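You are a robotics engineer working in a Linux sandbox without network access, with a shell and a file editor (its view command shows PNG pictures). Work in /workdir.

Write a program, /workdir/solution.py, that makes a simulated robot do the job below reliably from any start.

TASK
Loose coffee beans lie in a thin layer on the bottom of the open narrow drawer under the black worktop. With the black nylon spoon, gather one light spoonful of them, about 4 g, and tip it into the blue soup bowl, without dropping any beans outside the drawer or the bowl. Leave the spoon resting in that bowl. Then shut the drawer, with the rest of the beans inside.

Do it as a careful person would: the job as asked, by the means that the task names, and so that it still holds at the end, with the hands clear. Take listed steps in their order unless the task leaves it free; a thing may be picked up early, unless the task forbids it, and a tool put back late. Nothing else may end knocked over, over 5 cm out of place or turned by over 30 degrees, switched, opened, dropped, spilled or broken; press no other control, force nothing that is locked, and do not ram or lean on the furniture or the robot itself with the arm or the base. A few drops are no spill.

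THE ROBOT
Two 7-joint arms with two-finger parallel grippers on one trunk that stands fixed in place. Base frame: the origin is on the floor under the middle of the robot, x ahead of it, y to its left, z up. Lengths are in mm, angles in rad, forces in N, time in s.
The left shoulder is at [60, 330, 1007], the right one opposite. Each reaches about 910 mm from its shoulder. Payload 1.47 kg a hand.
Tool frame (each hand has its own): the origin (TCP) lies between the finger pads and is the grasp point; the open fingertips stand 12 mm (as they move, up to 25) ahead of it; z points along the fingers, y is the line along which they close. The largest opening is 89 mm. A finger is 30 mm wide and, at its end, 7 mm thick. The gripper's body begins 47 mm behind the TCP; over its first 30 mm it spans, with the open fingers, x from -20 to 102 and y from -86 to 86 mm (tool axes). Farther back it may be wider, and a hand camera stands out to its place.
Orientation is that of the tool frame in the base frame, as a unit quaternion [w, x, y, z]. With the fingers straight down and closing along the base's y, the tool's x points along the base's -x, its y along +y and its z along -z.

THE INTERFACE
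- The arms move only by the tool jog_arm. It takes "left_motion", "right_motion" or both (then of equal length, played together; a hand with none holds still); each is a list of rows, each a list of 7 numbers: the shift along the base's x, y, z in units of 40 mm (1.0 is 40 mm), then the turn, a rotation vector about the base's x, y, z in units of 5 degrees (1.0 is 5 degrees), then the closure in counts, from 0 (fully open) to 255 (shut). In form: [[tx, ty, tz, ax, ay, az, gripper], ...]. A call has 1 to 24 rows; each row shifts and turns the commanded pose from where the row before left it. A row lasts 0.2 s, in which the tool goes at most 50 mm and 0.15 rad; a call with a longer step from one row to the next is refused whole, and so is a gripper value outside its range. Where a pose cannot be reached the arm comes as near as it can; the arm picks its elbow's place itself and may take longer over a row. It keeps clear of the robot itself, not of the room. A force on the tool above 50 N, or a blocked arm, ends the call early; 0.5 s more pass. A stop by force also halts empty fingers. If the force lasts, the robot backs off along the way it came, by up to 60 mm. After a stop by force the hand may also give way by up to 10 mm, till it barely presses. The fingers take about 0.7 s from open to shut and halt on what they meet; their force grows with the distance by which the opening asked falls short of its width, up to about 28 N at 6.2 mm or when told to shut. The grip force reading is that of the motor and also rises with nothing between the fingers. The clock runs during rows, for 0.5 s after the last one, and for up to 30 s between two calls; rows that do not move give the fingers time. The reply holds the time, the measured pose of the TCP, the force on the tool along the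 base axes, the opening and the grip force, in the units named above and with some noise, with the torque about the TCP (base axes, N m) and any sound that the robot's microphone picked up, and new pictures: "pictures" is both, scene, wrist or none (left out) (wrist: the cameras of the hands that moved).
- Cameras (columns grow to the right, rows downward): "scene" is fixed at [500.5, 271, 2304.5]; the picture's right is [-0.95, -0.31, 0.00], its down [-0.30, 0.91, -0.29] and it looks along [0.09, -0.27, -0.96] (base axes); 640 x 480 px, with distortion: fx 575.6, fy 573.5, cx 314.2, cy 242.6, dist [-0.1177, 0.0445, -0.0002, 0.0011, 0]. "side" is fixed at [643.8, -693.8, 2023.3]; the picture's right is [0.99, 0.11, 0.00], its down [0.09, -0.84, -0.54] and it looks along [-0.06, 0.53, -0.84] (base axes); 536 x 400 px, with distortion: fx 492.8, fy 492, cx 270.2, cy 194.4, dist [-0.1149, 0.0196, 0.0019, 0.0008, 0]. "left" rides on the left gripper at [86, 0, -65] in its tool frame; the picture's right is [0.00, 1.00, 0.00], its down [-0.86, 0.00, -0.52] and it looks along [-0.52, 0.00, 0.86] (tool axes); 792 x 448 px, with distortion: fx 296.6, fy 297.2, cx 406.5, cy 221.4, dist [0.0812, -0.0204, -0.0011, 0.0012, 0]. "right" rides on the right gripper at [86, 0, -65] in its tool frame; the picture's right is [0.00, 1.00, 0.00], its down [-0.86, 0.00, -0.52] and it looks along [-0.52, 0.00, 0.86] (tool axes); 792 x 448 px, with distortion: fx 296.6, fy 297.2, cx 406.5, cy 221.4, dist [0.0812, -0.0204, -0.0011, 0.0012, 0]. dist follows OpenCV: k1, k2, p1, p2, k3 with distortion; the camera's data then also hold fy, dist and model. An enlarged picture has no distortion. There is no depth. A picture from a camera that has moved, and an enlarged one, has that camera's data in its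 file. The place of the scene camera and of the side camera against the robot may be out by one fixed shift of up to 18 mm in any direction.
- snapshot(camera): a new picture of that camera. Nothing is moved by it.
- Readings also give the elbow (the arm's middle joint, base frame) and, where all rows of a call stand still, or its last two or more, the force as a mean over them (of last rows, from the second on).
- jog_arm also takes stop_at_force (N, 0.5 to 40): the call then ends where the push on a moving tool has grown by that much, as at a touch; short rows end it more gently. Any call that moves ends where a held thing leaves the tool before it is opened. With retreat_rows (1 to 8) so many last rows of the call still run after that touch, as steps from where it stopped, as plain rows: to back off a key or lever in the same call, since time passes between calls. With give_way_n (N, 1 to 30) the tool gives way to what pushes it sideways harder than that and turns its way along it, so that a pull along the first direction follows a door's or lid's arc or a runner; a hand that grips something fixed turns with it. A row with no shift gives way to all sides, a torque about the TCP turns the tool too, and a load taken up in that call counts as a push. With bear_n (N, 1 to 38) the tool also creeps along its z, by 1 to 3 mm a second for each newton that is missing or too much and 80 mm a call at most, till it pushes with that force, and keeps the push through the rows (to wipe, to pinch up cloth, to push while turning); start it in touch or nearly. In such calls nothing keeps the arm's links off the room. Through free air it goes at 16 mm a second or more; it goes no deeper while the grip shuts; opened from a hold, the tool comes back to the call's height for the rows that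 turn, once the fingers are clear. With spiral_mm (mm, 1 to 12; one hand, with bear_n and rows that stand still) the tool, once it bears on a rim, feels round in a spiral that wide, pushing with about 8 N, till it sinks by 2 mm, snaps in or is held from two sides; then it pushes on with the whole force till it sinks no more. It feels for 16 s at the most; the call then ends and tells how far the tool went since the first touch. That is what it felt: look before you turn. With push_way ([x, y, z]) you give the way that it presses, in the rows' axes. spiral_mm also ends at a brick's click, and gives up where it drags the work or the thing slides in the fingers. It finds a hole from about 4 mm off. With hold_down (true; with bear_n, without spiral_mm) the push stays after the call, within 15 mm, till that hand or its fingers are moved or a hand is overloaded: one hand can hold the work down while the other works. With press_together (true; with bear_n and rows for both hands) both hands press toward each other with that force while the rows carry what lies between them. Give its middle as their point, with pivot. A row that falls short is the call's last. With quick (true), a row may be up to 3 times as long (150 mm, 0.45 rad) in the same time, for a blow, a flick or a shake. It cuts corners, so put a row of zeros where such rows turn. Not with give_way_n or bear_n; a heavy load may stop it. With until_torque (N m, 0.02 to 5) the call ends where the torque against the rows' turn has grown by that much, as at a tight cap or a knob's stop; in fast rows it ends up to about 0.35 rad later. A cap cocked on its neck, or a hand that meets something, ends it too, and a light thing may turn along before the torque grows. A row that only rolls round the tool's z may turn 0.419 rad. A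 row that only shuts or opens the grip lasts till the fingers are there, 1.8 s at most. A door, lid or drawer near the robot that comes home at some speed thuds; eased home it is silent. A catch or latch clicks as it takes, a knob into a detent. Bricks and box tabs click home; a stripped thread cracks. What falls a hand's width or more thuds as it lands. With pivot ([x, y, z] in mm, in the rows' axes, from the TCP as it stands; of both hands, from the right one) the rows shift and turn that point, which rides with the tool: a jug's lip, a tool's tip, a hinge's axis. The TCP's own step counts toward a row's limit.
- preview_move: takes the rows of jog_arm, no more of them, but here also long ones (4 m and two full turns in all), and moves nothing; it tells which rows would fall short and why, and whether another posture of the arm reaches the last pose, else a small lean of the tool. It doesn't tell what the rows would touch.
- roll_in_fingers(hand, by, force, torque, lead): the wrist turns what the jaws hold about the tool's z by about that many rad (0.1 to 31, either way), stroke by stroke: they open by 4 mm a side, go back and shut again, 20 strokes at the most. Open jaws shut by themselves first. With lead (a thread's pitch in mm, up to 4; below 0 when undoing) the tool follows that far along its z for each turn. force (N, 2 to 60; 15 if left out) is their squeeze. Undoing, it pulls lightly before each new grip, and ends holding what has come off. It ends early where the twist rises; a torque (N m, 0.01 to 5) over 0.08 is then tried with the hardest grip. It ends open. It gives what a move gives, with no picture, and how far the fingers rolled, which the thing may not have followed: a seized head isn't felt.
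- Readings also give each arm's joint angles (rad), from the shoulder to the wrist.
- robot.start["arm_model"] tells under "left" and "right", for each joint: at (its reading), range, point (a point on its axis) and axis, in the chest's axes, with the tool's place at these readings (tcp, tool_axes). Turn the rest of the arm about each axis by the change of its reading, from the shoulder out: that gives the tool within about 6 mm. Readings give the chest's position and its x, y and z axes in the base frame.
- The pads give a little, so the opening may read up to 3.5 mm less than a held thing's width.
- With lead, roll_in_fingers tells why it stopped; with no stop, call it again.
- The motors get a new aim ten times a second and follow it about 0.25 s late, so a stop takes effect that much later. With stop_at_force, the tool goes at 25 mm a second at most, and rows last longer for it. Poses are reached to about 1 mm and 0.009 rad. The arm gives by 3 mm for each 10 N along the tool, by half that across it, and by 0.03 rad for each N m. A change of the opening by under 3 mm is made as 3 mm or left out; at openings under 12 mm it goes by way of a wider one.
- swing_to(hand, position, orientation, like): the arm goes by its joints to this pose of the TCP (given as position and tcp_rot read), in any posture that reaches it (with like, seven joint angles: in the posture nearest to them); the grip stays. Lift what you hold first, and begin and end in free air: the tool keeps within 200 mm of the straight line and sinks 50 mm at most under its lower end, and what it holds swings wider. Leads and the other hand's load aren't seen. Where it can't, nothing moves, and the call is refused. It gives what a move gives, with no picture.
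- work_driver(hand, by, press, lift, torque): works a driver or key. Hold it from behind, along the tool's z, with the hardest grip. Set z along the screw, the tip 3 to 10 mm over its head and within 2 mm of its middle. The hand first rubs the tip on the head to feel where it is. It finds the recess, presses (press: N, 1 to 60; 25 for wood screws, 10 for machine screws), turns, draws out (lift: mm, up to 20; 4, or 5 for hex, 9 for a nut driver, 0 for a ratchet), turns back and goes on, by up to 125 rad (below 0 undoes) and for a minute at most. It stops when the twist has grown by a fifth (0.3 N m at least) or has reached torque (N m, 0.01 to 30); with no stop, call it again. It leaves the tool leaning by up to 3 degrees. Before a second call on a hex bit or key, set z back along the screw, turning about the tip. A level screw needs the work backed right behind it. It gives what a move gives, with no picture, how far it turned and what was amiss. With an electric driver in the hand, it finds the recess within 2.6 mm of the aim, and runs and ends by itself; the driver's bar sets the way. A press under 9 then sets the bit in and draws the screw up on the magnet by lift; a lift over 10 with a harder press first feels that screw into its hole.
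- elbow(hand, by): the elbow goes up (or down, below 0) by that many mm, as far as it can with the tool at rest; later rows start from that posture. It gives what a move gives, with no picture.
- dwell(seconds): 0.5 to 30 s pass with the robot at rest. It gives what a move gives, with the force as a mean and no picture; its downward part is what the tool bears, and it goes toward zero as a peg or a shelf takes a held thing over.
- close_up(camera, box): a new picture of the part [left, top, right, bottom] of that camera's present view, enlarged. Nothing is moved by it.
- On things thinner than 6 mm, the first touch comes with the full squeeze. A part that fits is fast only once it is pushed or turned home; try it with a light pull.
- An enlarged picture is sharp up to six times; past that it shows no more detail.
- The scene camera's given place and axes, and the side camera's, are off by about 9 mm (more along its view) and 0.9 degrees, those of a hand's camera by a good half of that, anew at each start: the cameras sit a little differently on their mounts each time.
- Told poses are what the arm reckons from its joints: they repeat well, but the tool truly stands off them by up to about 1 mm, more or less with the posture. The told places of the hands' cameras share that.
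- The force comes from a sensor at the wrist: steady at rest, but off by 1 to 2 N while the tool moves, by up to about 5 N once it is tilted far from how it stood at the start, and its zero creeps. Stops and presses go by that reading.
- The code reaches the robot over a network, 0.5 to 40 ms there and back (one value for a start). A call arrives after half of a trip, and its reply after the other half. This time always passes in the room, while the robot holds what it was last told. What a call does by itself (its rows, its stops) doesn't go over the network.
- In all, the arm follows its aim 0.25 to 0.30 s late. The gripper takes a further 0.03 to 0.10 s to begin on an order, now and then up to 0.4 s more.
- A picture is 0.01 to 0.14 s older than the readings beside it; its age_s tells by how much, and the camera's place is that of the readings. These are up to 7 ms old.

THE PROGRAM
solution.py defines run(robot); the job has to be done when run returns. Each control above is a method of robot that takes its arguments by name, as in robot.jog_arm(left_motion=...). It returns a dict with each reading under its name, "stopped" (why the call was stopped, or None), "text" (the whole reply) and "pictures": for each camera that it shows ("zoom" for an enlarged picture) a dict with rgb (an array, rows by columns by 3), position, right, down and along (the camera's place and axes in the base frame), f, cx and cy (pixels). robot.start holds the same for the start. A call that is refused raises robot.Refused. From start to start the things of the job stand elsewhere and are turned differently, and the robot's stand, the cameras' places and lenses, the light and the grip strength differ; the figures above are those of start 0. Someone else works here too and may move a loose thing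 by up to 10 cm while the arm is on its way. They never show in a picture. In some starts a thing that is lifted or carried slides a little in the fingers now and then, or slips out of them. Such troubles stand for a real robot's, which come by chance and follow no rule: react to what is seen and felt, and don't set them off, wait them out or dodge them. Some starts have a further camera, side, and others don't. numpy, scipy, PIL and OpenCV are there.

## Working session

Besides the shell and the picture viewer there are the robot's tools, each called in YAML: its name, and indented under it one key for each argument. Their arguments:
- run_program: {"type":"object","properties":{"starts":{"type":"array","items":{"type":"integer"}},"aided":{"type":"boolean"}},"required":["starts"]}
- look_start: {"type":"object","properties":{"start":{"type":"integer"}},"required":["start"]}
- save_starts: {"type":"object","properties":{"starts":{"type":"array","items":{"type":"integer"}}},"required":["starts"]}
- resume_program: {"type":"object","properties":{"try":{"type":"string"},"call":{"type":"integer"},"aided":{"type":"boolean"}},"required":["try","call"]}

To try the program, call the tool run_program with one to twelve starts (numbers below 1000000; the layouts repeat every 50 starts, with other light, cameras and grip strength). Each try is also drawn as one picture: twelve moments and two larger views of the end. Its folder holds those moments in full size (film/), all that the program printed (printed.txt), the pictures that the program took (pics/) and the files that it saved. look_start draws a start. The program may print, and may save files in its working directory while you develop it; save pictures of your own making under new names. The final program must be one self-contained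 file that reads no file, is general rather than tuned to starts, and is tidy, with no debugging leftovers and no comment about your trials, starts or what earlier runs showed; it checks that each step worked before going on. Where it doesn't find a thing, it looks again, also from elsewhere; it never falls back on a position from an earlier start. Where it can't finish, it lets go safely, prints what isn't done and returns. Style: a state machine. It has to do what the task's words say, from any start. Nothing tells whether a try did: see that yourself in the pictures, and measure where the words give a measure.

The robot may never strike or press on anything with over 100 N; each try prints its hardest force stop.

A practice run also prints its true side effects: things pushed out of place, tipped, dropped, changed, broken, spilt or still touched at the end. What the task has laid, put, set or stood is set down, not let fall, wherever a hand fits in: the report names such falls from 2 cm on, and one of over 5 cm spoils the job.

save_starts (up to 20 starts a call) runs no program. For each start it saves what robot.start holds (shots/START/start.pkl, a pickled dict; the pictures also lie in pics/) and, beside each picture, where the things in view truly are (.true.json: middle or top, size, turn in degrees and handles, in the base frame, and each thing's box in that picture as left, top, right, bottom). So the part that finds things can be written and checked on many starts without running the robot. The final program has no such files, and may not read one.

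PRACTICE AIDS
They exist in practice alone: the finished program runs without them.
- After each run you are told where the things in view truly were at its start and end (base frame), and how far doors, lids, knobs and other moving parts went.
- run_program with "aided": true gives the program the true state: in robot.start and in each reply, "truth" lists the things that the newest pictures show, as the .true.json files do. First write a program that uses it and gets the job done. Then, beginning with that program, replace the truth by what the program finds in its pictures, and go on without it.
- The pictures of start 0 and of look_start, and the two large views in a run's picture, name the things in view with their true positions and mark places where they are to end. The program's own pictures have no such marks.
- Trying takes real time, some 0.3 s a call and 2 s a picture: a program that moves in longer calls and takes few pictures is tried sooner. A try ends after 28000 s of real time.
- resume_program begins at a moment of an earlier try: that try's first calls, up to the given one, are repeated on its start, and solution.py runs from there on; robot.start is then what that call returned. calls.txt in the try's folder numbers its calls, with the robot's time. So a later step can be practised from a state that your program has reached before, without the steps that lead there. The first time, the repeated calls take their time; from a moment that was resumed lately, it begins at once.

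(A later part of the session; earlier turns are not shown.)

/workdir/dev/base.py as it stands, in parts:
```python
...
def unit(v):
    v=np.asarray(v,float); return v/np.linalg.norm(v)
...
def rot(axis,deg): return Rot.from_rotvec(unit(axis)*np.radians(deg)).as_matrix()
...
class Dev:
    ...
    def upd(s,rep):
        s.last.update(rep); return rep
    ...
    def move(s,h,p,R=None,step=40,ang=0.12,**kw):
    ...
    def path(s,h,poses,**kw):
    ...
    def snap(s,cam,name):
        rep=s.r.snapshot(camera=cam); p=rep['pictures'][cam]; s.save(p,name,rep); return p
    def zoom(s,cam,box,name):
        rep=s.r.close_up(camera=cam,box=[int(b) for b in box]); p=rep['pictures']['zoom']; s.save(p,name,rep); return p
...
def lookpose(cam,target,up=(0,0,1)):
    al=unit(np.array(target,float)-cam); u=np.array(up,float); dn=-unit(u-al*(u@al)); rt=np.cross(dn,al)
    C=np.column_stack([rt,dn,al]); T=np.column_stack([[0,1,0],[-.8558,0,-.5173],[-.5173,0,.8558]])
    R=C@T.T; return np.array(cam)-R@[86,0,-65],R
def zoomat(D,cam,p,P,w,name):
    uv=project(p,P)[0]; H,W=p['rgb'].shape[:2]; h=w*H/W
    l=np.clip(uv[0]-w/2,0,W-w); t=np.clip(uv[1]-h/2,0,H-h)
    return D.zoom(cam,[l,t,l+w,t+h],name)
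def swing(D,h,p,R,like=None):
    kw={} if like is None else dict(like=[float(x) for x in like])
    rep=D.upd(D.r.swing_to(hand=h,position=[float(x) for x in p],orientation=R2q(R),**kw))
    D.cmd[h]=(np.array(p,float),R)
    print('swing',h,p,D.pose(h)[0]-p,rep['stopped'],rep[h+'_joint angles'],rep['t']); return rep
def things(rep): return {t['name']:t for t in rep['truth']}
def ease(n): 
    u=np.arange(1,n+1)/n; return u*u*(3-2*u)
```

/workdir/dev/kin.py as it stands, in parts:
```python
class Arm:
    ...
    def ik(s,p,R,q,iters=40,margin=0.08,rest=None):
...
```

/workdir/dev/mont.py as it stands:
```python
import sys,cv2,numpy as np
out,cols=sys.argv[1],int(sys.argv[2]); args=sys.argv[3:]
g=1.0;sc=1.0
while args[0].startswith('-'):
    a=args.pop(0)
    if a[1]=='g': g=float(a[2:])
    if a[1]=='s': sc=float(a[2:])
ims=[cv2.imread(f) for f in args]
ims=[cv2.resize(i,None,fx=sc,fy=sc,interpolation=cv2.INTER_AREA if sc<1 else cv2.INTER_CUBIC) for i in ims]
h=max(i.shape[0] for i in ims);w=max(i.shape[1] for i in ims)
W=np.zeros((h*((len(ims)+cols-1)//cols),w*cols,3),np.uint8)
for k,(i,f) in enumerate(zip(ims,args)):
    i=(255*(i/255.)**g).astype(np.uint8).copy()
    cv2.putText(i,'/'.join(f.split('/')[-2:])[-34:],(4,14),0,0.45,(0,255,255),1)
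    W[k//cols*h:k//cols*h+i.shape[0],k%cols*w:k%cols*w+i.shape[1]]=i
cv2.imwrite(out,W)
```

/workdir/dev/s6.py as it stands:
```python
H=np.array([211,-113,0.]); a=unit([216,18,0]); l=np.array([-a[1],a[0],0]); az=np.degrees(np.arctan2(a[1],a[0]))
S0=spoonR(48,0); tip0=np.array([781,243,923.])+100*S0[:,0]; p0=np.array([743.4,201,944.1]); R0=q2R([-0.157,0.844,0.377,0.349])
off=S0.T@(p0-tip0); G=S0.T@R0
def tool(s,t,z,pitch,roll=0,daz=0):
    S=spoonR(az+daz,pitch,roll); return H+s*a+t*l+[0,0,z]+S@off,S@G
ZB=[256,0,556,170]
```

View /workdir/pics/a.png

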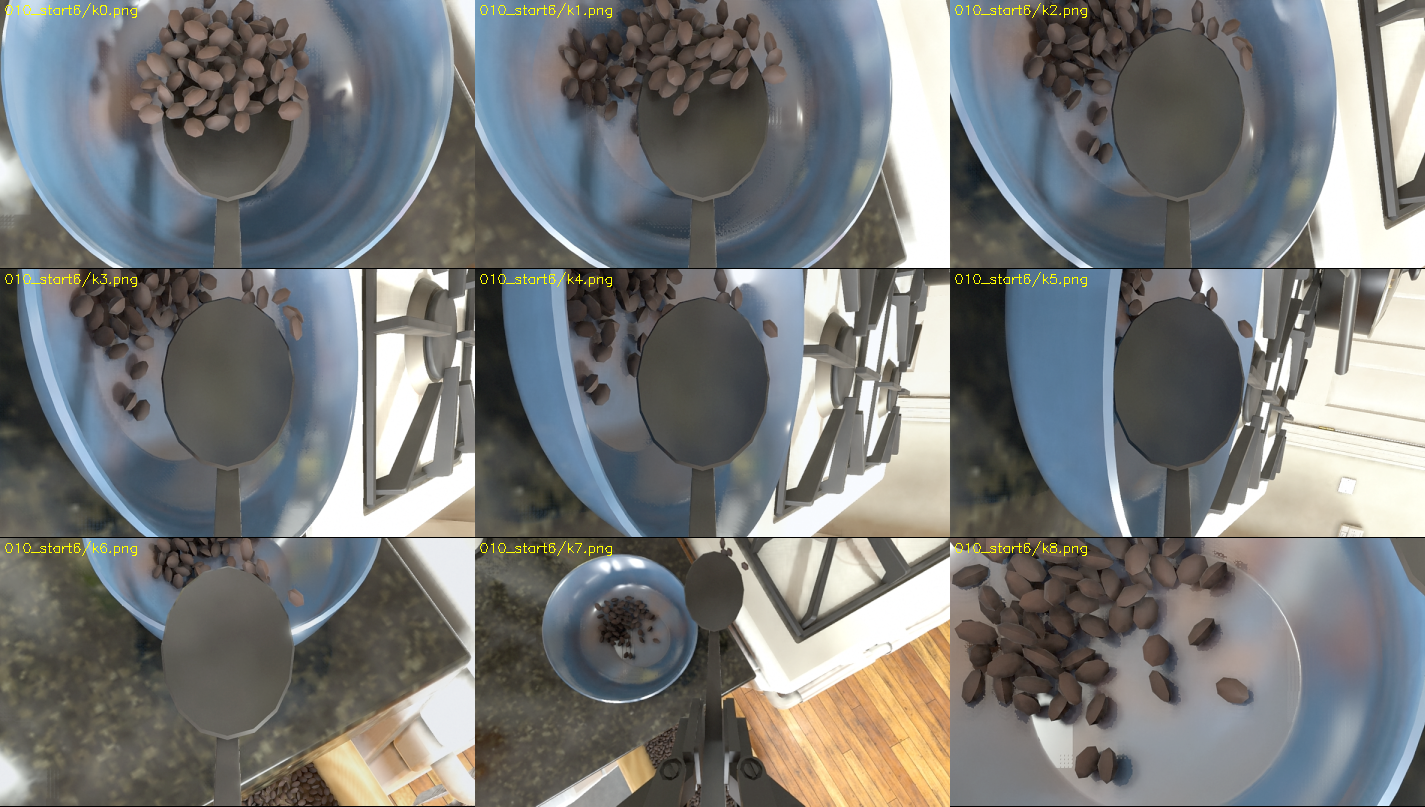

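```bash
cd /workdir && cat > dev/e9.py <<'E'
ZB=[226,0,586,204]
def run(robot):
    D=Dev(robot); D.grip['left']=255; D.cmd['left']=tool(575,-57,1000,0)
    def glide(A,B,n):
        A=np.array(A,float);B=np.array(B,float); D.path('left',[tool(*(A+(B-A)*u)) for u in ease(n)])
    A=(575,-57,1000,0,0,0); B=(560,-45,965,10,0,-30)
    glide(A,B,14)
    A,B=B,(570,-60,965,12,-20,-30); glide(A,B,8)
    A,B=B,(545,-100,965,12,-42,-30); glide(A,B,10)
    A,B=B,(545,-100,1020,5,0,-30); glide(A,B,8)
    D.zoom('left',ZB,'m0')
    A,B=B,(620,-170,1010,5,0,-30); glide(A,B,8)
    P=D.snap('left','m1'); zoomat(D,'left',P,[757,-125,915],300,'m2')
    P=D.snap('scene','m3'); zoomat(D,'scene',P,[757,-125,921],110,'m4')
    P=D.snap('side','m5'); zoomat(D,'side',P,[757,-125,921],90,'m6')
E
cat dev/base.py dev/kin.py dev/s6.py dev/e9.py > solution.py
```

```text
(no output)
```

resume_program:
  try: "008_start6"
  call: 45

```text
start 6: the program ran to its end; ended at 65 s after 12 calls; force stops 0; side effects: pan spoon is still touched; picture: runs/011_start6/film.png
truly, at the start (base frame, mm): nylon spoon middle [781.0, 243.0, 919.0], turned -42.0 degrees; narrow cabinet drawer middle [427.0, -95.0, 767.0], slid to 420.0 (shut 0.0, open 430.0); soup bowl middle [757.0, -125.0, 943.0], turned 139.0 degrees
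truly, at the end (base frame, mm): nylon spoon middle [753.0, -187.0, 1015.0], turned -115.0 degrees; narrow cabinet drawer middle [427.0, -95.0, 767.0], slid to 420.0 (shut 0.0, open 430.0); soup bowl middle [757.0, -125.0, 943.0], turned 139.0 degrees; oil bottle middle [995.0, -158.0, 1021.0], turned -75.0 degrees; lid middle [995.0, -158.0, 1121.0], turned -75.0 degrees; cooking spray can middle [999.0, -64.0, 1021.0], turned -125.0 degrees; spray can cap middle [999.0, -64.0, 1144.0], turned -125.0 degrees; front left burner knob middle [610.0, -421.0, 842.0], turned to 0.0 degrees (shut 0.0, open 200.0); sea salt canister middle [986.0, 34.0, 1023.0], turned -127.0 degrees; burner grate middle [942.0, -426.0, 937.0], turned -85.0 degrees; dishwasher start button middle [584.0, 129.0, 805.0], slid to -0.0 (shut 0.0, open 2.0); back left burner knob middle [616.0, -497.0, 842.0], turned to 0.0 degrees (shut 0.0, open 200.0); peppercorn jar middle [1067.0, 24.0, 985.0], turned -85.0 degrees; dishwasher dry button middle [581.0, 163.0, 805.0], slid to -0.0 (shut 0.0, open 2.0); dishwasher cycle button middle [579.0, 193.0, 812.0], slid to -0.0 (shut 0.0, open 2.0)
truly, parts that move: narrow cabinet drawer slides from 0 (shut) to 430 (open) mm: 420 at the start, 420 to 420 on the way, 420 at the end; front left burner knob turns from 0 (shut) to 200 (open) degrees: 0 at the start, 0 to 0 on the way, 0 at the end; dishwasher start button slides from 0 (shut) to 2 (open) mm: -0 at the start, -0 to -0 on the way, -0 at the end; dishwasher dry button slides from 0 (shut) to 2 (open) mm: -0 at the start, -0 to -0 on the way, -0 at the end; dishwasher cycle button slides from 0 (shut) to 2 (open) mm: -0 at the start, -0 to -0 on the way, -0 at the end; back left burner knob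 turns from 0 (shut) to 200 (open) degrees: 0 at the start, 0 to 0 on the way, 0 at the end
path left 14 [ 636.75  -47.39 1012.93] err [ 0.85  0.59 -0.93] [-0.1  -0.28 -0.21] F [-0.6, -0.8, -0.6] [0.09, -0.09, 0.12] t 56.1
path left 8 [ 652.41  -55.62 1016.96] err [ 1.09  0.52 -1.26] [ 0.05 -0.36 -0.2 ] F [0.0, 0.0, -0.6] [-0.02, 0.0, 0.04] t 58.3
path left 10 [ 633.    -90.92 1012.95] err [ 0.6   0.52 -1.35] [-0.17 -0.46 -0.11] F [-0.2, 0.2, -0.8] [-0.08, -0.06, 0.06] t 60.8
path left 8 [ 623.11 -101.91 1054.65] err [ 0.89  1.31 -0.15] [-0.2  -0.13 -0.17] F [0.6, -0.3, -0.7] [0.01, 0.02, 0.04] t 62.9
path left 8 [ 703.66 -165.44 1044.65] err [0.84 1.04 0.15] [-0.3  -0.1  -0.21] F [-0.2, -0.2, -0.3] [0.02, -0.03, 0.06] t 65.1
```

```bash
cd /workdir && R=runs/$(ls runs | tail -1); python3 dev/mont.py pics/a.png 2 -g0.7 -s1 $R/m[0246].png
```

```text
(no output)
```

View /workdir/pics/a.png

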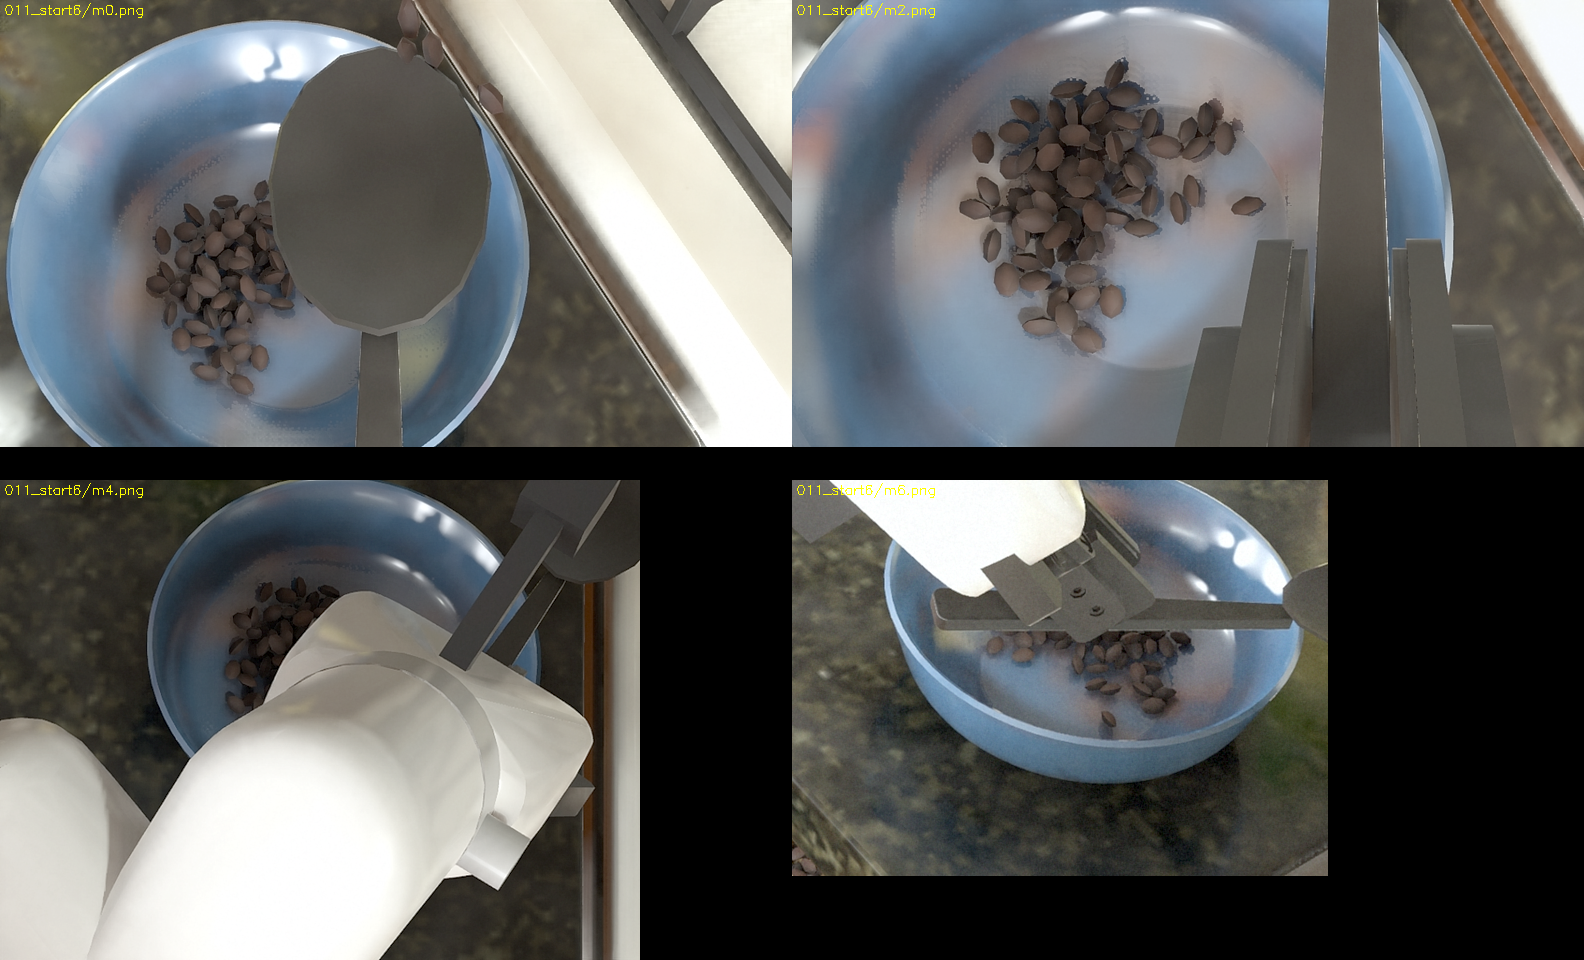

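```bash
cd /workdir && cat > dev/e10.py <<'E'
def run(robot):
    D=Dev(robot); T=things(robot.start); A=Arm(robot.start,'left')
    d=T['narrow cabinet drawer']; H=np.array(d['handles'][0])*[1,1,0]; a=unit((np.array(d['centre'])-H)*[1,1,0]); l=np.array([-a[1],a[0],0]); az=np.degrees(np.arctan2(a[1],a[0]))
    K=lambda s,t,z:H+(s+415)*a+t*l+[0,0,z]
    D.move('right',[280,-540,1270],rot([0,0,1],-60)@D.cmd['right'][1])
    def look(target,height,daz,name,dmax=730,head=None):
        r=(target-A.shoulder)*[1,1,0]; dist=np.linalg.norm(r); r/=dist
        cam=A.shoulder*[1,1,0]+r*min(dist,dmax)+[0,0,target[2]+height]
        up=rot([0,0,1],daz)@(r if head is None else head)
        p,R=lookpose(cam,target,up)
        q,e=A.ik(p,R,[0,.3,0,1.3,0,.8,0],60,rest=lambda q:-(q-[0,0,0,1,0,.5,0])*[.1,.3,1,0,.5,.1,.1]); print(name,q,e)
        swing(D,'left',p,R,q[0]); D.upd(robot.dwell(seconds=0.5)); return D.snap('left',name)
    look(K(-215,0,827),330,0,'v0',head=a)
    D.snap('scene','sc')
    look(K(130,60,915),320,-25,'v1')
    look(K(200,380,915),330,0,'v2')
    look(K(200,300,915),260,45,'v3',dmax=680)
E
cat dev/base.py dev/kin.py dev/e10.py > solution.py
```

```text
(no output)
```

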